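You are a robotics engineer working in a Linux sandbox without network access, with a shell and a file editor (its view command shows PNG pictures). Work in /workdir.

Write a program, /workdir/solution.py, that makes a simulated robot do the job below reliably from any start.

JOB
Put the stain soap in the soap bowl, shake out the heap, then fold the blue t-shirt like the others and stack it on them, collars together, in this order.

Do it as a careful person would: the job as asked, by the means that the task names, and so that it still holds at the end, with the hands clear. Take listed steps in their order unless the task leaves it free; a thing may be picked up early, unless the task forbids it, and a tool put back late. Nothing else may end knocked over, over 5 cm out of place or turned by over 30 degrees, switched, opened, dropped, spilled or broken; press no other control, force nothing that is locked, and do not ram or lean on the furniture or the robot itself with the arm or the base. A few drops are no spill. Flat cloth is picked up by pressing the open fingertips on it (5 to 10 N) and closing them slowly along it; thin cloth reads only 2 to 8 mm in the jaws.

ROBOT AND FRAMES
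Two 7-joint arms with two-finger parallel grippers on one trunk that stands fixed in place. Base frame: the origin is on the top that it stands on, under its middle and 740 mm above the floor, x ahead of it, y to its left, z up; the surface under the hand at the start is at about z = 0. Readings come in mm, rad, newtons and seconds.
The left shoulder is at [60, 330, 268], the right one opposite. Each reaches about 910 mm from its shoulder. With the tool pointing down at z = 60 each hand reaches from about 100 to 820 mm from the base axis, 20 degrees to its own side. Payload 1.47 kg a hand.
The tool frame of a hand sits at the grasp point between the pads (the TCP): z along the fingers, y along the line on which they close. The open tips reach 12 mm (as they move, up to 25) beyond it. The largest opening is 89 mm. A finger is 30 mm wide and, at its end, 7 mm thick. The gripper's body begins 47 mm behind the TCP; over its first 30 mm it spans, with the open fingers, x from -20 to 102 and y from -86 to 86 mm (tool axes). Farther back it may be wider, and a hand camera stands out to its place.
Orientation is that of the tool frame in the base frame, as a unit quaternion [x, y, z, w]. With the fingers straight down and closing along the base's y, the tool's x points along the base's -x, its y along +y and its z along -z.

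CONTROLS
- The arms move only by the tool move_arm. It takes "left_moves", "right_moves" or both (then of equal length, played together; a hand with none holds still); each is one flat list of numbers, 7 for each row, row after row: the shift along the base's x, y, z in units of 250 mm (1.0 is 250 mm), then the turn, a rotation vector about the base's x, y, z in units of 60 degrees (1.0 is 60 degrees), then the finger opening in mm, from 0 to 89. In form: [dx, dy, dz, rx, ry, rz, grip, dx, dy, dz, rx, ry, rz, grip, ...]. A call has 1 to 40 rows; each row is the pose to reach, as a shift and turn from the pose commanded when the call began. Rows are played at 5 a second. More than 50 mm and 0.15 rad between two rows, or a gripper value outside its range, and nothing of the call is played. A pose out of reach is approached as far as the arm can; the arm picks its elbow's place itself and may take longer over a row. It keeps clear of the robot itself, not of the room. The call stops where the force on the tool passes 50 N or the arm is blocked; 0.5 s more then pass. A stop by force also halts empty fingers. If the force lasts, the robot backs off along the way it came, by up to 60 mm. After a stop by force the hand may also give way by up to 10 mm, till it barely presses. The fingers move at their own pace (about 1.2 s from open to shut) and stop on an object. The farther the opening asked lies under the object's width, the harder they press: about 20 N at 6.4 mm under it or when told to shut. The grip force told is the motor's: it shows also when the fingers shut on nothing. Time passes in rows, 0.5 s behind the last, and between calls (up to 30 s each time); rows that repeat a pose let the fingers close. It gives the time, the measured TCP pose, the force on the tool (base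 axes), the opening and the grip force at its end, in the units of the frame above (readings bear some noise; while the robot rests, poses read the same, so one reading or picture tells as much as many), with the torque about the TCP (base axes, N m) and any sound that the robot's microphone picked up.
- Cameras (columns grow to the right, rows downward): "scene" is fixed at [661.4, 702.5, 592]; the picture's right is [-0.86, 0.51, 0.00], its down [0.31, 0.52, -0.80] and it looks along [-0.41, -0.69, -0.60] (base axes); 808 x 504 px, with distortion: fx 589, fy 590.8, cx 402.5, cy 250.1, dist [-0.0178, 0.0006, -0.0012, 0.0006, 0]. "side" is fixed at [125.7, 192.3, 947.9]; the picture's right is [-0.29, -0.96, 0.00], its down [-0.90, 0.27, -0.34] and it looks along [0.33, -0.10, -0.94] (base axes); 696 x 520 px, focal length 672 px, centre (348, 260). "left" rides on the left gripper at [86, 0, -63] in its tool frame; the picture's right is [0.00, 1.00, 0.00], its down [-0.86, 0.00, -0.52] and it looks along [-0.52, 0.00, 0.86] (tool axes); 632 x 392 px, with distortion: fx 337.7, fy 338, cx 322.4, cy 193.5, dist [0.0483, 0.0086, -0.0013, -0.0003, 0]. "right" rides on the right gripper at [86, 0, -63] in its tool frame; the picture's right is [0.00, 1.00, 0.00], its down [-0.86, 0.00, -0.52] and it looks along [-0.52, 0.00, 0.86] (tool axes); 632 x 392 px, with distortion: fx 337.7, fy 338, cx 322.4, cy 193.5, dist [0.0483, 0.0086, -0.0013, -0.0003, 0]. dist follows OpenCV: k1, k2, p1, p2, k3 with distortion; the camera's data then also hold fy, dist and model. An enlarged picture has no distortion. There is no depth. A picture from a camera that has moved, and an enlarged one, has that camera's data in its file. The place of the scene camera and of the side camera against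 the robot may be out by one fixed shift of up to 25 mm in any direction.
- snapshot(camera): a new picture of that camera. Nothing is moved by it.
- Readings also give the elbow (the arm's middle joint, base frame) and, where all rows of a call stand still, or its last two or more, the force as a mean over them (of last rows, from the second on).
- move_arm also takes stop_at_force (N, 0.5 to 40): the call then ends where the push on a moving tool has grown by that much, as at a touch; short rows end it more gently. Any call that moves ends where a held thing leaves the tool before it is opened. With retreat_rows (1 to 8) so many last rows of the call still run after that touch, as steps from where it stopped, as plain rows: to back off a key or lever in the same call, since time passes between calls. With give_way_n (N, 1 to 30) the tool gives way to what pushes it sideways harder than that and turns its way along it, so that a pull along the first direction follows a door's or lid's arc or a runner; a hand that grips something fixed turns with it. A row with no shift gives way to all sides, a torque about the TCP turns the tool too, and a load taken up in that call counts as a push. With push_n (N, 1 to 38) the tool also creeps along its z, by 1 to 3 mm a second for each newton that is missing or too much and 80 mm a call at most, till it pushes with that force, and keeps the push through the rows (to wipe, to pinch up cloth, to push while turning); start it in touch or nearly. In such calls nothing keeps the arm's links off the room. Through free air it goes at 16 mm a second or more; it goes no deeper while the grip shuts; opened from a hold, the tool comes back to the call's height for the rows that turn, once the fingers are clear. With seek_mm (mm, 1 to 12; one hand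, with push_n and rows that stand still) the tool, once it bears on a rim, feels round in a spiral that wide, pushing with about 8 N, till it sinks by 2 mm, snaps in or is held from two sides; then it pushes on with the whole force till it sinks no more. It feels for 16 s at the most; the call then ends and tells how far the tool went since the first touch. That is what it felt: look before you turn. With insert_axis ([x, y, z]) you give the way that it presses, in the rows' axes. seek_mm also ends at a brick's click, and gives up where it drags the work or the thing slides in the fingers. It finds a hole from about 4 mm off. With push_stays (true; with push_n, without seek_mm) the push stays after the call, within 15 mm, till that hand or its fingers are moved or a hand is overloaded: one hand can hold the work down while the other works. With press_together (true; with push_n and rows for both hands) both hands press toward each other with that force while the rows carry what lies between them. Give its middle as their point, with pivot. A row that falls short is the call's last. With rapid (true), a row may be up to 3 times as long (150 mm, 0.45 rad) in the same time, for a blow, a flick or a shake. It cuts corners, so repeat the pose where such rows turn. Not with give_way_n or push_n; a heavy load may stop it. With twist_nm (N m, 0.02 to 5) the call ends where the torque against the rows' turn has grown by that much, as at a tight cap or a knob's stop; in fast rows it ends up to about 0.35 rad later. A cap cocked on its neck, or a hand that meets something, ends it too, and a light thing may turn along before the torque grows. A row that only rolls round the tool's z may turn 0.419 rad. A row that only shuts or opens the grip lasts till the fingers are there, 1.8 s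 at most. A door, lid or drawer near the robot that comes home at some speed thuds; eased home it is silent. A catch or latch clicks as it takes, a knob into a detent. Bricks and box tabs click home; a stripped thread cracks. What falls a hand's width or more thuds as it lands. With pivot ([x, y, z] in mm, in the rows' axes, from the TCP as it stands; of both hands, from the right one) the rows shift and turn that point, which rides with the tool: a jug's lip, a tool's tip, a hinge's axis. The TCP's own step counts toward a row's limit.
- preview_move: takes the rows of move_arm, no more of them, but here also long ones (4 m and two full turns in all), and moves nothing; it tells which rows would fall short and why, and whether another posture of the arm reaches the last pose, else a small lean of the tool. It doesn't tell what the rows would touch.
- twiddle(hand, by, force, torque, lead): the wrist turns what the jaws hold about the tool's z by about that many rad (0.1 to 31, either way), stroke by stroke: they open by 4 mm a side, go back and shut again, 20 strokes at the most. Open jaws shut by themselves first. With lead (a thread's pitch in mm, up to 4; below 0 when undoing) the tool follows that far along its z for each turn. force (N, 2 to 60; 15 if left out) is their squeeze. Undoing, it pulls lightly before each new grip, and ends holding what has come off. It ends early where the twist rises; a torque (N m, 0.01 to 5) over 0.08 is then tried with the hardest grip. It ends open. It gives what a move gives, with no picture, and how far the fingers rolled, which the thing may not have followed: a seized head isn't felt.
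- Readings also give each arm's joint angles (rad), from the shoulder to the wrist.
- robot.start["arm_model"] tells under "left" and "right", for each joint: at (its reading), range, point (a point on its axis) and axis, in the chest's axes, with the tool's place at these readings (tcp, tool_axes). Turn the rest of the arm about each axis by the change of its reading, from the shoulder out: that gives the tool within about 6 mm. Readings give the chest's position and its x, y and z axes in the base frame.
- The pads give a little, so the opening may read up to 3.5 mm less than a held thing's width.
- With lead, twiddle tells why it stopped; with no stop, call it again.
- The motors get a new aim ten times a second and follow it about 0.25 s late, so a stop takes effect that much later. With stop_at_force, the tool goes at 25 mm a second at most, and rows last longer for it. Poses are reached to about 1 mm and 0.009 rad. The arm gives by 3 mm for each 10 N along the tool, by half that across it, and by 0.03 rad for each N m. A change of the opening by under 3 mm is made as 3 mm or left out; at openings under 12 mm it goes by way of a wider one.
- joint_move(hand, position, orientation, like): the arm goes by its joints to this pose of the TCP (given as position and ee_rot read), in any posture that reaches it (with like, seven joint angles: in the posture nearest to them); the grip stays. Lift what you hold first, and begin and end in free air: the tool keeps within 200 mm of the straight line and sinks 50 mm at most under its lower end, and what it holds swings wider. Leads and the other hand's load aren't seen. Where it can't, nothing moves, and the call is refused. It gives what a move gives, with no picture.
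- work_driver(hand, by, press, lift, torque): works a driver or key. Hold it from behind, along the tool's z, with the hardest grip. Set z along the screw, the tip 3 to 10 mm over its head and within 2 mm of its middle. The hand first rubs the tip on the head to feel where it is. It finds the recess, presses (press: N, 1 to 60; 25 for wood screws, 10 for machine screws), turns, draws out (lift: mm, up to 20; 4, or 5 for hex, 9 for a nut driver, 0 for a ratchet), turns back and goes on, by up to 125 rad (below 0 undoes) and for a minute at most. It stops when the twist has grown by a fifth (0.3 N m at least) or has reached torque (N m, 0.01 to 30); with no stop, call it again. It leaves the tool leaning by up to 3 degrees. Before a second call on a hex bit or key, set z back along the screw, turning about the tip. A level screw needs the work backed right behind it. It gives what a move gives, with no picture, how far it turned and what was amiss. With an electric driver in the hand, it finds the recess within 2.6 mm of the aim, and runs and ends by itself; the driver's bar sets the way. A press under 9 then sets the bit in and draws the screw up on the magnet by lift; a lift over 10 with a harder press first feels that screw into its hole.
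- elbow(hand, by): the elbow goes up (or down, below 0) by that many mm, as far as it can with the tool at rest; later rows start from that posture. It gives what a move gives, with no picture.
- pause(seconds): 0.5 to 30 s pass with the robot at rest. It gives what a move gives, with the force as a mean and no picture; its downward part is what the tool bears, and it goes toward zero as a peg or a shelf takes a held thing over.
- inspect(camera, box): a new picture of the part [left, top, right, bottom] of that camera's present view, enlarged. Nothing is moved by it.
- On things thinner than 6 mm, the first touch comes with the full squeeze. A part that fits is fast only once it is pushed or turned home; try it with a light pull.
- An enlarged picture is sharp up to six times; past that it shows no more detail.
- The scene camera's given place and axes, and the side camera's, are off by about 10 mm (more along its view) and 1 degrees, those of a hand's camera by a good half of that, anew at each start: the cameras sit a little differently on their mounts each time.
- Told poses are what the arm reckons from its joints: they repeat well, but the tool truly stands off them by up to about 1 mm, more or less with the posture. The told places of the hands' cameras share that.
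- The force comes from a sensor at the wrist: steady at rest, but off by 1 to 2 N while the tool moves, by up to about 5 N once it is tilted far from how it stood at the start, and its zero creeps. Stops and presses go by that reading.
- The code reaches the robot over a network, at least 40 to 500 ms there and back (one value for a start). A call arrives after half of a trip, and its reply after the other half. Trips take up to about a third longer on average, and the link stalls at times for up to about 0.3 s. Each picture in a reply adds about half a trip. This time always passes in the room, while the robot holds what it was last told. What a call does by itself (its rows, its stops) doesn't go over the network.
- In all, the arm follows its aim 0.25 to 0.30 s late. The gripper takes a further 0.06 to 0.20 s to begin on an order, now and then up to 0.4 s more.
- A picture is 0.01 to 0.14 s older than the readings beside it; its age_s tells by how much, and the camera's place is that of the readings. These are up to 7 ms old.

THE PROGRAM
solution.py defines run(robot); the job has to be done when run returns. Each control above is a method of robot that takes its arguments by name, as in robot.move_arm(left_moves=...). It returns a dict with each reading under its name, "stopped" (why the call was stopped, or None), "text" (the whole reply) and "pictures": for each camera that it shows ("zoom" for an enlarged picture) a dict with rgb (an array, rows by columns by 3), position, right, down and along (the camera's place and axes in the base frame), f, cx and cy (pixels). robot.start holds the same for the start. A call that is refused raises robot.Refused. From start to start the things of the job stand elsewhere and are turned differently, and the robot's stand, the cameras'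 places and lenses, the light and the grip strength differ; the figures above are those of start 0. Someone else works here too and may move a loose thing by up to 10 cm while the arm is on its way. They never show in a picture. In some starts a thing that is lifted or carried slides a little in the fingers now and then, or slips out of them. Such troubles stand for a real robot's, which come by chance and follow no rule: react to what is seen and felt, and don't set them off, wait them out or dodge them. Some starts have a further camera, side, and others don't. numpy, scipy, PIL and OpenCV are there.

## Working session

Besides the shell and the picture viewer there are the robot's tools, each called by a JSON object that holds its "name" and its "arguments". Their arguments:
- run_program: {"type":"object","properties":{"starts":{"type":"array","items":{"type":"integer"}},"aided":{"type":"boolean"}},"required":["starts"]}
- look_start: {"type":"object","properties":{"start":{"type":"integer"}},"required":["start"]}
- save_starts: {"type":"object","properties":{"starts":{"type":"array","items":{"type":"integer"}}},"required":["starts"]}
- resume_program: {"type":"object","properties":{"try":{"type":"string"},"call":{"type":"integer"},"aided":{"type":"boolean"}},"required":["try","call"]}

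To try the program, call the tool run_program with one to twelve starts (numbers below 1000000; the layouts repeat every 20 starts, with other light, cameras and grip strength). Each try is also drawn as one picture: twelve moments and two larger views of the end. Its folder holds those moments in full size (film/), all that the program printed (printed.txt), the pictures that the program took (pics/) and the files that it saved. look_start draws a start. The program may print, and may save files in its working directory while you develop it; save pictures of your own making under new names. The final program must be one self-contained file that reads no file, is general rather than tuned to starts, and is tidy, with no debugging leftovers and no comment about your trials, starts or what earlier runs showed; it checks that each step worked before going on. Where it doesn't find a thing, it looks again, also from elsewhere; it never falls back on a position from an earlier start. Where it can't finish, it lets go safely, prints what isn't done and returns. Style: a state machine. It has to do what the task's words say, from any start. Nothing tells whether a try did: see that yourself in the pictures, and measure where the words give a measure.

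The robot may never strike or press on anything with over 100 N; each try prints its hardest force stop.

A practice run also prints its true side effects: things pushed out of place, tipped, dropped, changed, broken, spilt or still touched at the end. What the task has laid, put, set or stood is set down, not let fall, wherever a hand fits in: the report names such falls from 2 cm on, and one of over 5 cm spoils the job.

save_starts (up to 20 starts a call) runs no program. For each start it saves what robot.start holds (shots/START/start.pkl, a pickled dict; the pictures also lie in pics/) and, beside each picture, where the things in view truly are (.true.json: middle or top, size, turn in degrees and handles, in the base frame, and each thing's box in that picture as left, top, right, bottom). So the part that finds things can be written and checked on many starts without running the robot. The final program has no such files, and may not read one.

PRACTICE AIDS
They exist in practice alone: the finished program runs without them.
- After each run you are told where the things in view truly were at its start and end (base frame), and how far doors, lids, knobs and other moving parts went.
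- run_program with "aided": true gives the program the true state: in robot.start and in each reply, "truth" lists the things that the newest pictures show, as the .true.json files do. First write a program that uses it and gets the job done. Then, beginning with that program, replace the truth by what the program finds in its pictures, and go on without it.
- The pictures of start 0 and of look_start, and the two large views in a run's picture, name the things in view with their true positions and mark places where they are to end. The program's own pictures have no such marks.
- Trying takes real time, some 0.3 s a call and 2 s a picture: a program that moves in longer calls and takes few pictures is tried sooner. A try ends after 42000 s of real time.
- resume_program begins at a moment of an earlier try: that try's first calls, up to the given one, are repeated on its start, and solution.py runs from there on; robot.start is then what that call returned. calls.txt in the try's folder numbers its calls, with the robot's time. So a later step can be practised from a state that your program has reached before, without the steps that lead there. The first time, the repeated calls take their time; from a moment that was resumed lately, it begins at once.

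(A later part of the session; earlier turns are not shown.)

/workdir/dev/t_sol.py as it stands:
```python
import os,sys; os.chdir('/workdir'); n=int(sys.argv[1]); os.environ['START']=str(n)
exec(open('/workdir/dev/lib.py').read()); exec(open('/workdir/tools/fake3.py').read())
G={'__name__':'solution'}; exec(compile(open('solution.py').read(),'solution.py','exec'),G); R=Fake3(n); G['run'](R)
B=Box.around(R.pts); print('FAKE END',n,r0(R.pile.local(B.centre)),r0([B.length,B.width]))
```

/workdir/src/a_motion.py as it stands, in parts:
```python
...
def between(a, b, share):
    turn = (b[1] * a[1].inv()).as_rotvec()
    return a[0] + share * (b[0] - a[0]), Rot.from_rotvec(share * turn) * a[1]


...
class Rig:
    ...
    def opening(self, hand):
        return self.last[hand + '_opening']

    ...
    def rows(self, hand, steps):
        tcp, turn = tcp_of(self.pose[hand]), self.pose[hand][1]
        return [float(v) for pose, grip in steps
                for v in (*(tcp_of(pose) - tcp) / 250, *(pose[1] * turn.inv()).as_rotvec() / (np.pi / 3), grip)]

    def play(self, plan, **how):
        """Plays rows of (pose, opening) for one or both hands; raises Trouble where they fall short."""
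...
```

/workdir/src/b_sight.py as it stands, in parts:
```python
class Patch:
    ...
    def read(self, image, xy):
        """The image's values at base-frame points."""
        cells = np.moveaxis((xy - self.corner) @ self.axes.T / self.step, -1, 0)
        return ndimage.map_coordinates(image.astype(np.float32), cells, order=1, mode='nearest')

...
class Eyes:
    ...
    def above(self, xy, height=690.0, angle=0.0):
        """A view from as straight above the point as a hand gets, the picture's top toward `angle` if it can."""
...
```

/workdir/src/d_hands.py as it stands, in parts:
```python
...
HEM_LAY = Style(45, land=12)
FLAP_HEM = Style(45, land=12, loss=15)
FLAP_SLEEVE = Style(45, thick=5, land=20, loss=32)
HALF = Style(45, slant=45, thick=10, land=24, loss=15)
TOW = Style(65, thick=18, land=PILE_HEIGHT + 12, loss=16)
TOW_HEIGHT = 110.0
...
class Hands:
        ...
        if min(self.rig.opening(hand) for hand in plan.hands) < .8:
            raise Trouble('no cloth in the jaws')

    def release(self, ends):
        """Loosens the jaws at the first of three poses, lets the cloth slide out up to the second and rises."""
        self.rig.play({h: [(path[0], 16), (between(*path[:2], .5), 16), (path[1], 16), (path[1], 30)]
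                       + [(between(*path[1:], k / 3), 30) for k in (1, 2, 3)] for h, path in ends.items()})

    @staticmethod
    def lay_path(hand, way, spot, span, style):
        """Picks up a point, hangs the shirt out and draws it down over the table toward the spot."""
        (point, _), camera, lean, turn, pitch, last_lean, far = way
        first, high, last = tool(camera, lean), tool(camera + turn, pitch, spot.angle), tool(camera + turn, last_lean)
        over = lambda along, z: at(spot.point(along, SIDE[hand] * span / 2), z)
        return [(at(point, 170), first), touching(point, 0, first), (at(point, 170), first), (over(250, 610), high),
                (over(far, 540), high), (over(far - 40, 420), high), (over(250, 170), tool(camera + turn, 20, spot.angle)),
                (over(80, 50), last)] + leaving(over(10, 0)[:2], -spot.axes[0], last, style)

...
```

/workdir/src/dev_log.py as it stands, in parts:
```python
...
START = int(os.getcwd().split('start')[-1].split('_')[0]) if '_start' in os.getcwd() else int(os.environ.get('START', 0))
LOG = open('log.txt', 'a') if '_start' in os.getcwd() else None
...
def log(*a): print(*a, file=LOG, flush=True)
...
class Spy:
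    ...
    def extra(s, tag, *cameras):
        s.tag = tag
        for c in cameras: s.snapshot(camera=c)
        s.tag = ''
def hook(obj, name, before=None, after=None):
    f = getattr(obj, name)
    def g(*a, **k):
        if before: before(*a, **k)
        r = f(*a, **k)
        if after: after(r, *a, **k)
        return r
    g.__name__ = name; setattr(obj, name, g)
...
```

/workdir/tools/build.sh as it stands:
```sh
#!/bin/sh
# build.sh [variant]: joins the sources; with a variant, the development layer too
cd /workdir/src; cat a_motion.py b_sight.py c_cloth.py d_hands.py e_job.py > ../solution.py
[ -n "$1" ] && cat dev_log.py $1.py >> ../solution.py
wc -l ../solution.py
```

```bash
cd /workdir && python - <<'EOF'
s=open('src/d_hands.py').read()
a=s.index("        self.rig.play({h: [(path[0], 16)"); b=s.index("    @staticmethod\n    def lay_path")
s=s[:a]+'''        rows = {}
        for hand, (first, second, third) in ends.items():
            loose = max(self.rig.opening(hand) + 11, 16)
            rows[hand] = ([(first, loose), (between(first, second, .5), loose), (second, loose), (second, loose + 14)]
                          + [(between(second, third, k / 3), loose + 14) for k in (1, 2, 3)])
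        self.rig.play(rows)

'''+s[b:]
open('src/d_hands.py','w').write(s)
EOF
cat > src/v011.py <<'EOF'
HV = [dict(), dict(follow=0), dict(bite=32), dict(slant=90)]
FV = [({}, {}), (dict(bite=30, loss=10), dict(bite=30, loss=25)), (dict(slant=90, loss=3), dict(slant=90, loss=20)), (dict(trail=40), dict(trail=40)), (dict(follow=0), dict(follow=0))]
AV = [dict(), dict(slant=0, loss=20), dict(slant=90, loss=5), dict(bite=32, loss=10), dict(slant=0, bite=32, loss=14), dict(slant=0, trail=40, loss=20)]
#        hem flap half tow-height tow-bite
V = {62: (0, 0, 0, 110, 65), 72: (2, 1, 3, 70, 65), 60: (1, 2, 1, 70, 65), 61: (3, 3, 2, 150, 65), 76: (0, 4, 4, 110, 50), 78: (2, 0, 5, 150, 50),
     63: (1, 0, 0, 70, 50), 69: (3, 1, 1, 110, 65), 64: (0, 2, 2, 150, 65), 67: (2, 3, 3, 70, 65), 75: (0, 1, 4, 110, 50), 73: (3, 2, 5, 110, 65)}
def vary(J, R):
    global TOW_HEIGHT, CAP
    h, f, a, TOW_HEIGHT, TOW.bite = V.get(START, V[62]); CAP = 7500
    vars(HEM_LAY).update(HV[h]); vars(FLAP_HEM).update(FV[f][0]); vars(FLAP_SLEEVE).update(FV[f][1]); vars(HALF).update(AV[a])
    log('variant', HV[h], FV[f], AV[a], TOW_HEIGHT, TOW.bite)
    hook(J.hands, 'release', lambda ends: R.extra('held', 'scene', *ends) if LOG else None)
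    def last(r):
        R.tag = 'end'; J.eyes.above(J.pile.centre, 330); R.tag = ''
    hook(J, 'check_stack', after=last)
EOF
tools/build.sh v011; export OMP_NUM_THREADS=1 OPENBLAS_NUM_THREADS=1
(for n in 62 60 76 63 64 75; do python dev/t_sol.py $n > /tmp/f$n.txt 2>&1; done & for n in 72 61 78 69 67 73; do python dev/t_sol.py $n > /tmp/f$n.txt 2>&1; done; wait); for n in 62 72 60 61 76 78 63 69 64 67 75 73; do echo "== $n: $(grep STATE /tmp/f$n.txt | cut -d' ' -f2 | tr '\n' ' ') $(grep 'take cost' /tmp/f$n.txt | cut -d' ' -f3 | tr '\n' ' ')"; grep -E "Trouble|Error|Not done|FAKE|!!|near|low " /tmp/f$n.txt | head -8 | cut -c1-150; done
```

```text
1353 ../solution.py
== 62: survey put_soap check_soap size_up size_up shake_out size_up lay_flat size_up fold_side fold_side fold_side fold_half stack check_stack  6.0 20.7 0.9 12.3 6.1 32.9 
FAKE END 62 [-2, -3] [248, 218]
== 72: survey put_soap check_soap size_up size_up shake_out size_up lay_flat size_up fold_side fold_side fold_side fold_half stack check_stack  6.0 11.9 0.3 16.8 6.0 17.9 
FAKE END 72 [-1, 1] [250, 212]
== 60: survey put_soap check_soap size_up size_up shake_out size_up lay_flat size_up fold_side fold_side fold_side fold_half stack check_stack  13.6 5.7 14.3 2.3 10.2 11.7 
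   near 14 3 24.0 (np.int64(31), np.int64(22))
FAKE END 60 [-4, -1] [246, 210]
== 61: survey put_soap check_soap size_up size_up shake_out size_up lay_flat size_up shake_out size_up lay_flat size_up shake_out size_up lay_flat size_up shake_out size_up lay_flat size_up shake_out size_up lay_flat size_up shake_out size_up  13.6 14.3 7.3 14.3 8.4 14.3 7.1 14.3 8.3 14.4 14.4 
Not done: the blue shirt is not neatly on the pile
FAKE END 61 [-45, 44] [480, 360]
== 76: survey put_soap check_soap size_up size_up shake_out  32.3 
   near 15 1 18.0 (np.int64(12), np.int64(17))
   !!  15 right row 9 [433.  20. 628.] 7 0.01 [ 1.17  0.55 -0.23  0.27 -0.64  2.05 -1.03]
   !!  16 right row 0 [418. -13. 623.] 12 0.03 [ 0.97  0.54  0.87  0.27 -1.53  2.23 -0.99]
   !!  17 right row 1 [491. -27. 588.] 14 0.04 [ 0.95  0.69  0.83  0.07 -1.58  2.12 -1.11]
   !!  17 right row 2 [378.  14. 618.] 5 0.01 [ 1.25  0.63  0.71  0.07 -1.63  2.27 -1.02]
   !!  17 right row 3 [491. -27. 588.] 14 0.04 [ 0.95  0.69  0.82  0.07 -1.56  2.11 -1.11]
   !!  17 right row 4 [378.  14. 618.] 5 0.01 [ 1.25  0.63  0.7   0.07 -1.62  2.27 -1.02]
   !!  17 right row 5 [491. -27. 588.] 14 0.04 [ 0.95  0.69  0.82  0.07 -1.56  2.11 -1.11]
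== 78: survey survey put_soap check_soap size_up size_up shake_out size_up lay_flat size_up fold_side fold_side fold_side fold_half stack check_stack  13.3 14.2 23.6 0.5 22.8 2.2 
   !!  15 left row 10 [393. -40. 628.] 13 0.01 [ 0.92  0.46  0.9   0.51 -1.39  2.21 -0.25]
   low 30 left 2 50.0 23
   low 31 left 0 50.0 23
   low 31 left 1 50.0 23
   low 31 left 2 50.0 23
   low 31 left 3 50.0 23
   low 31 left 4 50.0 23
   low 31 left 5 50.0 23
== 63: survey put_soap check_soap size_up size_up shake_out size_up lay_flat size_up fold_side fold_side fold_side fold_half stack check_stack  2.2 17.2 0.6 2.5 8.3 4.5 
FAKE END 63 [-2, -2] [248, 218]
== 69: survey put_soap check_soap size_up size_up shake_out size_up lay_flat size_up fold_side fold_side fold_side fold_half stack check_stack  7.7 15.3 0.5 2.8 8.6 12.3 
FAKE END 69 [1, -7] [246, 213]
== 64: survey put_soap check_soap size_up size_up shake_out size_up lay_flat size_up fold_side fold_side fold_side fold_half stack check_stack  14.4 10.1 10.8 2.2 8.6 13.7 
   near 42 0 17.0 (np.int64(27), np.int64(24))
   near 42 1 17.0 (np.int64(27), np.int64(24))
   near 42 2 17.0 (np.int64(27), np.int64(24))
   near 43 0 17.0 (np.int64(27), np.int64(24))
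   near 43 1 17.0 (np.int64(27), np.int64(24))
   near 43 2 17.0 (np.int64(27), np.int64(24))
   near 43 3 17.0 (np.int64(27), np.int64(24))
   near 43 4 17.0 (np.int64(27), np.int64(24))
== 67: survey put_soap check_soap size_up size_up shake_out size_up lay_flat size_up fold_side fold_side fold_side fold_half stack check_stack  7.0 10.4 14.1 20.9 6.2 4.1 
   low 36 left 2 50.0 23
   low 37 left 0 50.0 23
   low 37 left 1 50.0 23
   low 37 left 2 50.0 23
   low 37 left 3 50.0 23
   low 37 left 4 50.0 23
   low 37 left 5 50.0 23
FAKE END 67 [-3, 12] [251, 220]
== 75: survey put_soap check_soap size_up size_up shake_out size_up lay_flat size_up fold_side fold_side fold_side fold_half stack check_stack  7.8 14.4 6.1 0.3 31.0 5.7 
FAKE END 75 [-2, -5] [249, 213]
== 73: survey put_soap check_soap size_up size_up shake_out size_up lay_flat size_up fold_side fold_side fold_side fold_half stack check_stack  7.7 10.0 3.5 4.0 27.0 2.9 
FAKE END 73 [1, -5] [246, 209]
```

```bash
cd /workdir; ls; wc -l src/*.py solution.py; cat src/v011.py; tail -20 /tmp/f76.txt; tail -30 /tmp/f61.txt
```

```text
dev
pics
runs
shots
solution.py
src
start0
tools
view
   319 src/a_motion.py
   293 src/b_sight.py
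   106 src/c_cloth.py
   194 src/d_hands.py
    77 src/dev_log.py
   187 src/e4.py
    11 src/e5.py
   349 src/e_job.py
     5 src/v009.py
    15 src/v011.py
  1353 solution.py
  2909 total
HV = [dict(), dict(follow=0), dict(bite=32), dict(slant=90)]
FV = [({}, {}), (dict(bite=30, loss=10), dict(bite=30, loss=25)), (dict(slant=90, loss=3), dict(slant=90, loss=20)), (dict(trail=40), dict(trail=40)), (dict(follow=0), dict(follow=0))]
AV = [dict(), dict(slant=0, loss=20), dict(slant=90, loss=5), dict(bite=32, loss=10), dict(slant=0, bite=32, loss=14), dict(slant=0, trail=40, loss=20)]
#        hem flap half tow-height tow-bite
V = {62: (0, 0, 0, 110, 65), 72: (2, 1, 3, 70, 65), 60: (1, 2, 1, 70, 65), 61: (3, 3, 2, 150, 65), 76: (0, 4, 4, 110, 50), 78: (2, 0, 5, 150, 50),
     63: (1, 0, 0, 70, 50), 69: (3, 1, 1, 110, 65), 64: (0, 2, 2, 150, 65), 67: (2, 3, 3, 70, 65), 75: (0, 1, 4, 110, 50), 73: (3, 2, 5, 110, 65)}
def vary(J, R):
    global TOW_HEIGHT, CAP
    h, f, a, TOW_HEIGHT, TOW.bite = V.get(START, V[62]); CAP = 7500
    vars(HEM_LAY).update(HV[h]); vars(FLAP_HEM).update(FV[f][0]); vars(FLAP_SLEEVE).update(FV[f][1]); vars(HALF).update(AV[a])
    log('variant', HV[h], FV[f], AV[a], TOW_HEIGHT, TOW.bite)
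    hook(J.hands, 'release', lambda ends: R.extra('held', 'scene', *ends) if LOG else None)
    def last(r):
        R.tag = 'end'; J.eyes.above(J.pile.centre, 330); R.tag = ''
    hook(J, 'check_stack', after=last)
    step()
    ~~~~^^
  File "solution.py", line 967, in open_up
    rig.set_grip([hand], min(rig.opening(hand) + 16, 89))
    ~~~~~~~~~~~~^^^^^^^^^^^^^^^^^^^^^^^^^^^^^^^^^^^^^^^^^
  File "solution.py", line 282, in set_grip
    self.play({h: [(self.pose[h], opening)] for h in hands})
    ~~~~~~~~~^^^^^^^^^^^^^^^^^^^^^^^^^^^^^^^^^^^^^^^^^^^^^^^
  File "solution.py", line 247, in play
    self.last = self.robot.move_arm(**{h + '_moves': self.rows(h, s) for h, s in part.items()}, **how)
                ~~~~~~~~~~~~~~~~~~~^^^^^^^^^^^^^^^^^^^^^^^^^^^^^^^^^^^^^^^^^^^^^^^^^^^^^^^^^^^^^^^^^^^
  File "solution.py", line 1283, in call
    try: L = getattr(s.r, name)(**kw)
             ~~~~~~~~~~~~~~~~~~^^^^^^
  File "<string>", line 29, in move_arm
KeyError: 'right'

crash
END 102.6 real 23
FAKE END 76 [-106, 472] [204, 189]
   fake: up
STATE size_up n 119 t 274.2 real 32 09:31:23
STATE lay_flat n 126 t 291.0 real 33 09:31:23
take cost 14.3 {'left': ([662, 55, 0], 0, 0, '->', [349, 144, 12], ''), 'right': ([659, -289, 0], 0, 0, '->', [147, -97, 12], '')}
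   fake: flat
STATE size_up n 136 t 317.6 real 33 09:31:24
STATE shake_out n 141 t 330.4 real 33 09:31:24
take cost 7.1 {'left': ([351, 175, 0], -85, 0, '->', [310, 100, 14], ''), 'right': ([347, -422, 0], 60, 0, '->', [310, -320, 14], '')}
   fake: up
STATE size_up n 152 t 358.0 real 34 09:31:24
STATE lay_flat n 159 t 374.8 real 34 09:31:25
take cost 14.3 {'left': ([661, 69, 0], 0, 0, '->', [349, 144, 12], ''), 'right': ([661, -275, 0], 0, 0, '->', [147, -97, 12], '')}
   fake: flat
STATE size_up n 169 t 401.4 real 35 09:31:25
STATE shake_out n 174 t 414.2 real 35 09:31:26
take cost 8.3 {'left': ([354, 173, 0], -85, 0, '->', [310, 100, 14], ''), 'right': ([113, -99, 0], 5, 0, '->', [310, -320, 14], '')}
   fake: up
STATE size_up n 185 t 442.2 real 36 09:31:26
STATE lay_flat n 192 t 459.0 real 36 09:31:27
take cost 14.4 {'left': ([641, 80, 0], 6, 0, '->', [349, 144, 12], ''), 'right': ([679, -263, 0], 6, 0, '->', [147, -97, 12], '')}
   fake: flat
STATE size_up n 202 t 485.6 real 37 09:31:27
STATE shake_out n 207 t 498.4 real 37 09:31:28
take cost 14.4 {'left': ([703, 6, 7], 40, 35, '->', [310, 100, 14], ''), 'right': ([118, -104, 0], 10, 0, '->', [310, -320, 14], '')}
   fake: up
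STATE size_up n 218 t 526.4 real 38 09:31:28
let_go
Not done: the blue shirt is not neatly on the pile
END 547.2 real 38
FAKE END 61 [-45, 44] [480, 360]
```

```bash
cd /workdir; cat src/d_hands.py
```

```text
LEANS = ((0, 0), (20, 2), (35, 6), (-15, 3))        # leans of the tool about the closing line, with their costs
FEASIBLE = 40.0                                     # a plan that costs more is not carried out


class Style:
    """How cloth is pinched and let go; lengths in mm."""

    def __init__(self, bite, slant=0.0, thick=3.0, land=12.0, loss=0.0, follow=45.0, trail=0.0):
        self.bite, self.slant = bite, slant         # the jaws' opening; their angle to the way the cloth is taken
        self.thick, self.land = thick, land         # the cloth's height at the pinch; the fingertips' at the end
        self.loss = loss                            # the length that the pinch gathers up
        self.follow, self.trail = follow, trail     # how far the loosened fingers go on; how they lean back then

    def pinch(self, corner, out, side=None):
        """The point and closing heading for an edge facing `out`, by a corner on its `side` if there is one."""
        inset, share = self.bite / 2 - 7, self.slant / 90
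        if side is None:
            return corner - (inset + share * (12 - inset)) * out, heading(out) + self.slant
        closing = np.cos(np.radians(self.slant)) * out + np.sin(np.radians(self.slant)) * side
        return corner - (inset + share * (14 - inset)) * out - (18 + share * (inset - 18)) * side, heading(closing)


HEAP = Style(45, thick=15, land=14, follow=0)
HEM_LAY = Style(45, land=12)
FLAP_HEM = Style(45, land=12, loss=15)
FLAP_SLEEVE = Style(45, thick=5, land=20, loss=32)
HALF = Style(45, slant=45, thick=10, land=24, loss=15)
TOW = Style(65, thick=18, land=PILE_HEIGHT + 12, loss=16)
TOW_HEIGHT = 110.0


def touching(xy, z, turn, opening=0.0):
    """The pose in which the lowest corner of a fingertip is at height z."""
    x, y, _ = abs(turn.as_matrix()[2])
    return at(xy, z + 13 * x + (opening / 2 + 5) * y), turn


def backed(pose, by):
    """The pose drawn back along the fingers."""
    return pose[0] - by * pose[1].apply([0, 0, 1]), pose[1]


def leaving(xy, way, turn, style):
    """The last poses of a path: down, on along `way` while the cloth slides out, and up."""
    end = xy + style.follow * way
    return [touching(xy, style.land, turn, 16), touching(end, style.land + 3, turn, 16), (at(end, style.land + 110), turn)]


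class Hands:
    """Plans and carries out the ways of handling the shirt."""

    def __init__(self, rig):
        self.rig = rig

    def take(self, plan, styles):
        """Presses the open fingertips on the cloth and shuts them."""
        rig, styles = self.rig, dict(zip(plan.hands, styles))
        rig.approach(plan, max(style.bite for style in styles.values()))
        rig.move({h: [(o.path[1][0] + [0, 0, styles[h].thick + 4], o.path[1][1])] for h, o in plan.options.items()})
        wait = 4 + int(max(style.thick for style in styles.values()) / 4)
        rig.play({h: [(rig.pose[h], rig.grip[h])] * wait + [(rig.pose[h], 0)] for h in plan.hands}, push_n=7)
        self.check_hold(plan)

    def check_hold(self, plan):
        if min(self.rig.opening(hand) for hand in plan.hands) < .8:
            raise Trouble('no cloth in the jaws')

    def release(self, ends):
        """Loosens the jaws at the first of three poses, lets the cloth slide out up to the second and rises."""
        rows = {}
        for hand, (first, second, third) in ends.items():
            loose = max(self.rig.opening(hand) + 11, 16)
            rows[hand] = ([(first, loose), (between(first, second, .5), loose), (second, loose), (second, loose + 14)]
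                          + [(between(second, third, k / 3), loose + 14) for k in (1, 2, 3)])
        self.rig.play(rows)

    @staticmethod
    def lay_path(hand, way, spot, span, style):
        """Picks up a point, hangs the shirt out and draws it down over the table toward the spot."""
        (point, _), camera, lean, turn, pitch, last_lean, far = way
        first, high, last = tool(camera, lean), tool(camera + turn, pitch, spot.angle), tool(camera + turn, last_lean)
        over = lambda along, z: at(spot.point(along, SIDE[hand] * span / 2), z)
        return [(at(point, 170), first), touching(point, 0, first), (at(point, 170), first), (over(250, 610), high),
                (over(far, 540), high), (over(far - 40, 420), high), (over(250, 170), tool(camera + turn, 20, spot.angle)),
                (over(80, 50), last)] + leaving(over(10, 0)[:2], -spot.axes[0], last, style)

    def plan_lay(self, pinches, spot, style, span=None):
        """The pinches are the left hand's and the right one's: with a span the hem's corners, else any two points."""
        turn, options = wrap(spot.angle + 90 - heading(pinches[0][0] - pinches[1][0])), {}
        if abs(turn) > 140:
            return cheapest([])
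        for hand, pinch in zip(HANDS, pinches):
            options[hand] = []
            for flip, (lean, cost), (last, more), pitch, extra, far in itertools.product(
                    (90, -90), LEANS, LEANS[::3], (40, 58), (0,) if span else (0, 45, -45), (540, 460) if span else (480,)):
                way = pinch, pinch[1] + flip, lean, turn + extra, pitch, last, far
                cost += more + abs(extra) / 20 + (540 - far) / 20 * bool(span) + max(abs(turn) - 100, 0) / 2
                options[hand].append(Option(self.lay_path(hand, way, spot, span or 420, style), cost, way=way))
        plan = self.rig.choose(options)
        far = min(option.way[-1] for option in plan.options.values())
        for option in plan.options.values():
            option.way = *option.way[:-1], far
        return plan

    def lay(self, plan, spot, style, span=None):
        """Lifts the shirt by two points, pulls it taut, shakes it and lays it down."""
        rig = self.rig
        part = lambda width, first, last=None: {h: self.lay_path(h, o.way, spot, width, style)[first:last]
                                                for h, o in plan.options.items()}
        self.take(plan, [style] * 2)
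        apart = lambda: norm(rig.pose['left'][0] - rig.pose['right'][0])
        rig.move(part(span or min(apart() + 70, 400), 2, 4), step=80)
        self.check_hold(plan)
        if not span:
            rig.move(part(480, 3, 4), stop_at_force=2.5)
            span = apart() - 15
        swings = [at(along * spot.axes[0], z) for along, z in ((0, 0), (70, -40), (-50, -10), (70, -40), (-50, -10), (70, -40), (0, 0))]
        rig.play({h: [((pose[0] + swing, pose[1]), 0) for swing in swings] for h, (pose,) in part(span, 3, 4).items()}, rapid=True)
        self.check_hold(plan)
        rig.move(part(span, 4, 9), step=70)
        self.release(part(span, 8))

    def plan_fold(self, jobs):
        """Each job (pinch, landing point, style) takes cloth over a fold line in an arc."""
        def options(hand, job):
            (start, closing), end, style = job
            radius, way, found = norm(end - start) / 2, (end - start) / norm(end - start), []
            turn = -2 * wrap(closing - heading(way), 180) if 20 < style.slant < 70 else 0
            for flip, (lean, cost) in itertools.product((90, -90), LEANS):
                first = tool(closing + flip, lean)
                lasts = [(tool(closing + flip + turn, last), more + style.trail / 6) for last, more in LEANS]
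                lasts += [(tool(closing + flip + turn, k * style.trail, heading(-way)), (1 - k) * style.trail / 6)
                          for k in (1, .6) if style.trail]
                for last, more in lasts:
                    arc = [(at(start + (end - start) * s, 8 + radius * k + style.land * s), between((start, first), (end, last), s)[1])
                           for s, k in ((.12, .4), (.35, .7), (.6, .66), (.85, .3))]
                    path = [(at(start, 130), first), touching(start, 0, first)] + arc + leaving(end, way, last, style)
                    found.append(Option(path, cost + more, style=style))
            return found

        return self.rig.assign(jobs, options)

    def carry_out(self, plan):
        """Carries out a fold or a tow."""
        self.take(plan, [option.style for option in plan.options.values()])
        self.rig.move(plan.part(2, -2), step=35)
        self.check_hold(plan)
        self.release(plan.part(-3))

    @staticmethod
    def route(start, out, end, goal, lead, run):
        """A curve on which a packet that trails behind its pinch turns from the heading `out` to `goal`."""
        share, bend, length = np.linspace(0, 1, 49)[:, None], 0.0, norm(end - start)
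        for _ in range(4):
            controls = start, start + lead * length * unit(out), end - run * length * unit(goal + bend), end
            points = sum(w * share ** k * (1 - share) ** (3 - k) * c for k, (w, c) in enumerate(zip((1, 3, 3, 1), controls)))
            headings, skew = [out], 0.0
            for step in np.diff(points, axis=0):
                off = wrap(heading(step) - headings[-1])
                headings.append(headings[-1] + np.degrees(np.sin(np.radians(off)) * norm(step) / 110))
                skew = max(skew, abs(off) * min(1, length / 150))
            error = wrap(headings[-1] - goal)
            bend = np.clip(bend - 1.6 * error, -35, 35)
        return points, np.array(headings), error ** 2 / 8 + skew / 8 + max(skew - 60, 0)

    def plan_tow(self, packet, pile, hazard):
        """Draws the packet by the middle of one edge onto the pile; hazard(points) prices what is in the way."""
        def options(hand, edge):
            half = (packet.width if edge % 180 else packet.length) / 2
            out, goal, found = packet.angle + edge, pile.angle + edge, []
            start, _ = TOW.pinch(packet.centre + half * unit(out), unit(out))
            end = pile.centre + (norm(start - packet.centre) - TOW.loss) * unit(goal)
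            routes = [self.route(start, out, end, goal, lead, run) for lead in (.1, .35) for run in (.3, .55)]
            for points, headings, cost in sorted(routes, key=lambda route: route[2] + hazard(route[0]))[:3]:
                cost += hazard(points) + {0: 3, 180: 8}.get(edge, 0)
                for flip, (lean, more), extra in itertools.product((90, -90), LEANS[:3], (0, 12)):
                    def held(k):
                        away = points[k] - self.rig.arms[hand].base
                        return tool(headings[k] + flip, np.clip((norm(away) - 600) / 4.2, 0, 70) + extra, heading(away))

                    first, path = tool(out + flip, lean), []
                    for k in range(3, 48, 6):
                        left = norm(end - points[k])
                        z = min(25 + 1.2 * norm(points[k] - start), TOW.land + 12 + .45 * left, TOW_HEIGHT)
                        path.append(touching(points[k], max(z, TOW.land + 12) if pile.outside(points[k]) < 70 else z, held(k)))
                    path = [(at(start, 140), first), touching(start, 0, first)] + path + leaving(end, unit(goal), held(48), TOW)
                    found.append(Option(path, cost + more + extra / 6, style=TOW, edge=edge))
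            return found

        toward = heading(pile.centre - packet.centre)
        edges = sorted((0, 90, 180, -90), key=lambda edge: abs(wrap(packet.angle + edge - toward)))[:2]
        return cheapest(self.rig.assign([edge], options) for edge in edges)
```

```bash
cd /workdir; cat src/e_job.py
```

```text
# Half outlines, from the hands' end on, of the room needed: by the flat shirt, by the shirt held by any two points,
# and by the shirt laid down only to change hands.
FLAT = [(-30, 160), (0, 178), (250, 178), (280, 212), (365, 268), (450, 170), (490, 60)]
SHAKEN = [(0, 235), (100, 215), (370, 185)]
TURNED = [(-30, 160), (0, 178), (300, 200), (420, 120)]
HALF_WIDTH = 104.0


class Job:
    """The state machine: each state does one step, checks it and returns the next state."""
    MAX_STEPS, MAX_LIFTS = 45, 11

    def __init__(self, robot):
        self.rig = Rig(robot)
        self.eyes, self.hands = Eyes(self.rig), Hands(self.rig)
        self.soap = self.bowl = self.pile = self.cloth = self.spot = self.rough_spot = self.frame = None
        self.soap_done = self.stacked = False
        self.count = collections.Counter()

    def run(self):
        state = self.survey
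        for _ in range(self.MAX_STEPS):
            try:
                state = state()
            except Trouble as trouble:
                print('Trouble in %s: %s' % (state.__name__, trouble))
                self.let_go()
                state = self.size_up if self.soap_done and state != self.survey else self.survey
            if state is None:
                break
        self.let_go()
        for done, what in ((self.soap_done, 'the soap is not in its bowl'), (self.stacked, 'the blue shirt is not neatly on the pile')):
            if not done:
                print('Not done:', what)

    def attempt(self, name, limit):
        self.count[name] += 1
        return self.count[name] <= limit

    def let_go(self):
        """Sets down whatever the hands hold, and takes them clear."""
        rig = self.rig
        holding = [h for h in HANDS if rig.grip[h] < 14 and rig.opening(h) > rig.grip[h] + .8]

        def lower():
            if holding and max(rig.pose[h][0][2] for h in holding) > 110:
                rig.move({h: [(at(rig.pose[h][0], 110), tool(heading(rig.pose[h][1].apply([1, 0, 0]))))] for h in holding})
            if holding and min(rig.pose[h][0][2] for h in holding) > 25:
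                rig.move({h: [touching(rig.pose[h][0], 6, rig.pose[h][1])] for h in holding}, stop_at_force=4)

        def open_up():
            for hand in holding:
                rig.set_grip([hand], min(rig.opening(hand) + 16, 89))

        def rise():
            low = [h for h in HANDS if rig.pose[h][0][2] < 110]
            if low:
                rig.shift(low, np.array([0, 0, 120.0]))

        for step in (lower, open_up, rise, rig.rest):
            try:
                step()
            except Trouble as trouble:
                print('Trouble in letting go:', trouble)

    def survey(self):
        if not self.attempt('survey', 5):
            return None
        views, table = self.eyes.look_round(25 * (self.count['survey'] - 1)), self.eyes.table
        patch = Patch(table.centre, (table.length / 2, table.width / 2), 2.5, table.angle)
        self.bowl, self.soap, self.pile = (find(views, patch, table) for find in (find_bowl, find_soap, find_pile))
        blue = patch.blobs(sum(view.colours(patch, 20)['blue'].astype(int) for view in views) > 1, 8000)
        if self.bowl is None or not self.soap or not self.pile or not blue:
            return self.survey
        self.shirt_at = patch.xy[blue[0]].mean(0)
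        self.soap_done = norm(self.soap.centre - self.bowl) < 35
        return self.size_up if self.soap_done else self.put_soap

    def plan_soap(self):
        soap, bowl, heap = self.soap, self.bowl, self.shirt_at
        across = unit(heading(bowl - soap.centre) + 90)
        vias = [(soap.centre + bowl) / 2 + k * across for k in (0, 80, -80, 160, -160)]
        via = min(vias, key=lambda p: max(220 - norm(p - heap), 0) + max(230 - p[0], 0) + max(self.eyes.table.outside(p) + 120, 0))
        passing = np.r_[np.linspace(soap.centre, via, 6)[1:], np.linspace(via, bowl, 6)]
        z = 110 if norm(passing - heap).min() > 170 else 185

        def options(hand, _):
            found = []
            for flip, (lean, cost), turn in itertools.product((0, 180), LEANS, (0, 45, -45, 90, -90, 135, -135)):
                first, middle, last = (tool(soap.angle + flip + k * turn, lean) for k in (0, .5, 1))
                grasp, inside = touching(soap.centre, 4, first), touching(bowl, 9, last)
                found.append(Option([backed(grasp, 185), grasp, (at(soap.centre, z), first), (at(via, z), middle),
                                     backed(inside, 155), inside], cost + abs(turn) / 90))
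            return found

        return self.rig.assign([soap], options)

    def put_soap(self):
        if not self.attempt('soap', 6):
            return None
        rig, plan = self.rig, self.plan_soap()
        (hand, option), = plan.options.items()
        _, (_, turn), lift, via, _, (_, last) = option.path
        rig.approach(plan, 72)
        for close in (False, True):
            seen = find_soap([self.eyes.shoot(hand)], Patch(self.soap.centre, 180, 1.5), self.eyes.table)
            if not seen or norm(seen.centre - self.soap.centre) > 12 or abs(wrap(seen.angle - self.soap.angle, 180)) > 14:
                rig.move({hand: [lift]})
                return self.check_soap
            if not close:
                self.soap = seen
                rig.move({hand: [backed(touching(seen.centre, 4, turn), 46)]}, step=40)
        grasp = touching(self.soap.centre, 4, turn)
        rig.move({hand: [grasp]}, stop_at_force=8)
        if rig.pose[hand][0][2] < grasp[0][2] + 10:
            rig.set_grip([hand], 10)
        try:
            if 18 < rig.opening(hand) < 55:
                rig.move({hand: [lift, via]})
                self.lower_soap(hand, last)
        except Trouble as trouble:
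            print('Trouble in carrying the soap:', trouble)
        self.let_go()
        return self.check_soap

    def lower_soap(self, hand, turn):
        """Finds the bowl under the hand and sets the soap down in it; after an early touch it looks once more."""
        rig = self.rig
        for last_try in (False, True):
            rig.move({hand: [backed(touching(self.bowl, 9, turn), 155)]})
            bowl = find_bowl([self.eyes.shoot(hand)], Patch(self.bowl, 200, 2.0), self.eyes.table)
            self.bowl = self.bowl if bowl is None else bowl
            inside = touching(self.bowl, 9, turn)
            rig.move({hand: [backed(inside, 40)]})
            rig.move({hand: [inside]}, stop_at_force=4)
            if last_try or rig.pose[hand][0][2] < inside[0][2] + 20:
                rig.set_grip([hand], min(rig.opening(hand) + 13, 89))
                return rig.move({hand: [backed(inside, 130)]})

    def check_soap(self):
        for place in (self.bowl, self.soap.centre):
            view, patch = self.eyes.above(place, 520), Patch(place, 400, 2.0)
            bowl, soap = find_bowl([view], patch, self.eyes.table), find_soap([view], patch, self.eyes.table)
            self.bowl = self.bowl if bowl is None else bowl
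            if soap:
                self.soap, self.soap_done = soap, norm(soap.centre - self.bowl) < 35
                return self.size_up if self.soap_done else self.put_soap
        return self.survey

    def look(self, z=4.0, height=690.0):
        """Looks at the shirt from above, again from another place if it isn't seen whole."""
        angle = self.frame.angle if self.frame else 0.0
        for turn in (0, 45, -45):
            self.cloth = Cloth(self.eyes.above(self.shirt_at, height, angle + turn), self.eyes.table, z)
            off, self.shirt_at = norm(self.cloth.centre - self.shirt_at), self.cloth.centre
            if self.cloth.whole and off < 150:
                break
            height = 690.0
        return self.cloth

    def hazard(self, points, clear=0.0):
        """The price of cloth at these points: off the table, or near the bowl or the robot's feet."""
        over = lambda x: np.maximum(x, 0).max(-1) ** 2 / 40
        return (over(self.eyes.table.outside(points) + clear + 5) + 2 * over(BOWL_RADIUS + 40 + clear - norm(points - self.bowl))
                + over(130 + clear - norm(points)) + sum(over(160 + clear - norm(points - arm.base)) for arm in self.rig.arms.values()))

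    def flap_jobs(self, frame, side, hem, sleeve, half=(HALF_WIDTH, HALF_WIDTH)):
        """The pinches that take the hem's corner and the sleeve over a line along the body."""
        out, jobs = side * frame.axes[1], []
        for point, beside, style, line in ((hem, -frame.axes[0], FLAP_HEM, half[0]), (sleeve, None, FLAP_SLEEVE, half[1])):
            pinch = style.pinch(point, out, beside)
            jobs.append((pinch, pinch[0] - (2 * ((pinch[0] - frame.centre) @ out - line) - style.loss) * out, style))
        return jobs

    @staticmethod
    def half_jobs(frame, length, shoulders):
        """The pinches that take both shoulders over to the hem."""
        jobs = []
        for side, shoulder in zip((1, -1), shoulders):
            pinch = HALF.pinch(shoulder, frame.axes[0], side * frame.axes[1])
            along, across = frame.local(pinch[0])
            jobs.append((pinch, frame.point(length - along + HALF.loss, across), HALF))
        return jobs

    def plan_hem_lay(self, body, turn_over, spot):
        """Takes the hem's corners, with the hands swapped if the shirt is to be turned over."""
        pinches = [HEM_LAY.pinch(body.point(0, side * body.width / 2), -body.axes[0], side * body.axes[1]) for side in (1, -1)]
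        span = min(norm(pinches[0][0] - pinches[1][0]), 314)
        plan = self.hands.plan_lay(pinches[::-1] if turn_over else pinches, spot, HEM_LAY, span)
        plan.span = span
        return plan

    def plan_shake(self, pinches, spot):
        return cheapest(self.hands.plan_lay(order, spot, HEAP) for order in (pinches, pinches[::-1]))

    def plan_tow(self, packet):
        return self.hands.plan_tow(packet, self.pile, lambda points: self.hazard(points[:30], 60))

    def best_place(self, half, angles, rehearse):
        """Where to lay the shirt: clear of everything, at an angle of low price, and with the steps from there in reach."""
        half = np.array(half, float)
        corners = np.r_[half, half[::-1] * [1, -1], half[:1]]
        outline = np.concatenate([np.linspace(a, b, 5) for a, b in zip(corners, corners[1:])])
        places = np.stack(np.meshgrid(np.arange(150, 520, 10.0), np.arange(-340, 340, 10.0)), -1).reshape(-1, 2)
        found = []
        for angle, price in angles.items():
            points = places[:, None] + outline @ [unit(angle), unit(angle + 90)]
            cost = (self.hazard(points) + np.maximum(25 - self.pile.outside(points), 0).max(1) ** 2 / 40
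                    + price + (norm(points.mean(1) - [420, 0]) / 90) ** 2)
            for _ in range(3):
                best = cost.argmin()
                found.append((cost[best], Box(places[best], angle, 0, 0)))
                cost[norm(places - places[best]) < 45] = np.inf
        place, least = None, np.inf
        for cost, candidate in sorted(found, key=lambda f: f[0])[:24]:
            if cost + 10 < least:
                cost += rehearse(candidate, least - cost)
                place, least = (candidate, cost) if cost < least or not place else (place, least)
        return place

    def rehearse_folding(self, spot, budget):
        """What it would cost to lay, fold and stack the shirt with its hem at the spot, as far as the budget goes."""
        hands, cost = self.hands, 0.0
        plans = [lambda: hands.plan_fold(self.half_jobs(spot, 480, [spot.point(455, side * HALF_WIDTH) for side in (1, -1)]))]
        plans += [lambda side=side: hands.plan_fold(self.flap_jobs(spot, side, spot.point(0, side * 176), spot.point(365, side * 255)))
                  for side in (1, -1)]
        plans += [lambda: self.plan_hem_lay(Box(spot.point(330, 0), spot.angle + 180, 0, HEM), True, spot),
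                  lambda: self.plan_tow(Box(spot.point(120, 0), spot.angle, 240, 2 * HALF_WIDTH))]
        for plan in plans:
            cost += plan().cost if cost < budget else 0
        return cost

    def rehearse_shaking(self, place, _):
        pinches = [(place.point(200, side * 100), place.angle) for side in (1, -1)]
        return (self.hands.plan_lay(pinches, place, HEAP).cost
                + self.plan_hem_lay(Box(place.point(350, 0), place.angle + 180, 0, HEM), True, self.spot).cost)

    def choose_spots(self):
        angles = range(-40, 101, 10)
        self.spot = self.best_place(FLAT, {a: (wrap(a - self.pile.angle) / 21) ** 2 for a in angles}, self.rehearse_folding)
        self.rough_spot = self.best_place(SHAKEN, {a: (a / 20) ** 2 for a in angles}, self.rehearse_shaking)
        return self.size_up

    def size_up(self):
        """Looks at how the shirt lies and picks the step that suits it."""
        if not self.spot:
            return self.choose_spots
        cloth = self.look(height=690.0 if self.frame else 450.0)
        body = cloth.body()
        if body and not body.face_up and abs(wrap(body.angle - self.spot.angle)) < 35:
            neck = cloth.neck(body)
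            edges = cloth.edges(body, (60, 140, 220))
            if norm(neck - body.centre) > 435 and (edges[1] + edges[-1]).min() > 325:
                self.frame = Box(body.centre, heading(neck - body.centre), norm(neck - body.centre), body.width)
                self.count['flap'] = 0
                return self.fold_side
        if not self.attempt('lift', self.MAX_LIFTS):
            return None
        return self.lay_flat if body else self.shake_out

    def shake_out(self):
        """Lifts the shirt by two of its ends, or by the nearest points to them that are in reach."""
        cloth, pairs, plans = self.cloth, [], []
        for a, b in cloth.tips()[:3]:
            near = [(tip, point) for tip, other in ((a, b), (b, a)) for point in cloth.beside(other, tip)[:4]]
            pairs += [(a, b)] + sorted(near, key=lambda pair: min(norm(pair[1] - a), norm(pair[1] - b)))
        for rank, pair in enumerate(pairs):
            if cheapest(plans).cost > 12 + 5 * rank:
                plans.append(self.plan_shake([cloth.pinch(tip) for tip in pair], self.rough_spot))
        if cheapest(plans).cost > 2 * FEASIBLE:
            raise Trouble('no two points of the shirt are in reach')
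        self.frame, self.shirt_at = self.rough_spot, self.rough_spot.point(200, 0)
        self.hands.lay(cheapest(plans), self.rough_spot, HEAP)
        return self.size_up

    def lay_flat(self):
        """Lays the shirt face down by its hem; first sideways, where the hands would have to cross for that."""
        body, spot = self.cloth.body(), self.spot
        plan = self.plan_hem_lay(body, body.face_up, spot)
        if plan.cost > 1.5 * FEASIBLE:
            def rehearse(place, _):
                laid = Box(place.centre, place.angle, 0, HEM)
                return self.plan_hem_lay(body, not body.face_up, place).cost + self.plan_hem_lay(laid, True, self.spot).cost

            spot = self.best_place(TURNED, {side * a: 0 for a in range(60, 121, 15) for side in (1, -1)}, rehearse)
            plan = self.plan_hem_lay(body, not body.face_up, spot)
        if plan.cost > 1.5 * FEASIBLE:
            return self.shake_out
        self.frame, self.shirt_at = spot, spot.point(240, 0)
        self.hands.lay(plan, spot, HEM_LAY, plan.span)
        return self.size_up

    def fold_side(self):
        """Folds in a side that is still out, with both hands at once where they can."""
        cloth, frame = self.cloth, self.frame
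        edges = cloth.edges(frame, np.linspace(25, frame.length - 60, 12))
        out = {side: (edges[side][0] > HALF_WIDTH + 35, edges[side][7:].max() > HALF_WIDTH + 45) for side in (1, -1)}
        side = next((side for side in (1, -1) if any(out[side])), None)
        if not side:
            return self.fold_half
        if not self.attempt('flap', 5):
            return self.size_up
        other = edges[-side][[1, -2]] if not any(out[-side]) else np.full(2, HALF_WIDTH)
        jobs = self.flap_jobs(frame, side, frame.point(0, side * edges[side][0]), cloth.sleeve(frame, side),
                              HALF_WIDTH + np.clip((HALF_WIDTH - other) / 2, -6, 6))
        jobs = [job for job, needed in zip(jobs, out[side]) if needed]
        plan = self.hands.plan_fold(jobs)
        if plan.cost > FEASIBLE:
            plan = self.hands.plan_fold(jobs[-1:])
        if plan.cost > FEASIBLE:
            raise Trouble('a side of the shirt is out of reach')
        self.hands.carry_out(plan)
        self.shirt_at = frame.point(frame.length / 2, 0)
        moved = norm(self.look(6).neck(frame) - frame.point(frame.length, 0))
        return self.fold_side if moved < 35 else self.size_up

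    def fold_half(self):
        cloth = self.cloth
        strip = square_up(cloth.patch, cloth.mask, self.frame.angle)
        frame = Box(strip.point(-strip.length / 2, 0), strip.angle, 0, strip.width)
        length = frame.local(cloth.neck(frame))[0]
        plan = self.hands.plan_fold(self.half_jobs(frame, length, [cloth.corner(frame, length - 25, side * strip.width / 2) for side in (1, -1)]))
        if plan.cost > FEASIBLE:
            raise Trouble('the shoulders are out of reach')
        self.hands.carry_out(plan)
        self.frame, self.shirt_at = frame, frame.point(length / 4, 0)
        return self.stack

    def stack(self):
        pile = find_pile([self.eyes.above(self.pile.centre, 520)], Patch(self.pile.centre, 300, 2.0), self.eyes.table)
        self.pile = pile or self.pile
        cloth = self.look(12, 520)
        plan = self.plan_tow(square_up(cloth.patch, cloth.mask, self.frame.angle))
        if plan.cost > 2 * FEASIBLE:
            raise Trouble('the pile is out of reach')
        self.frame, self.shirt_at = self.pile, self.pile.centre
        self.hands.carry_out(plan)
        return self.check_stack

    def check_stack(self):
        self.look(PILE_HEIGHT + 10, 520)
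        self.stacked = True
        return None


def run(robot):
    Job(robot).run()
```

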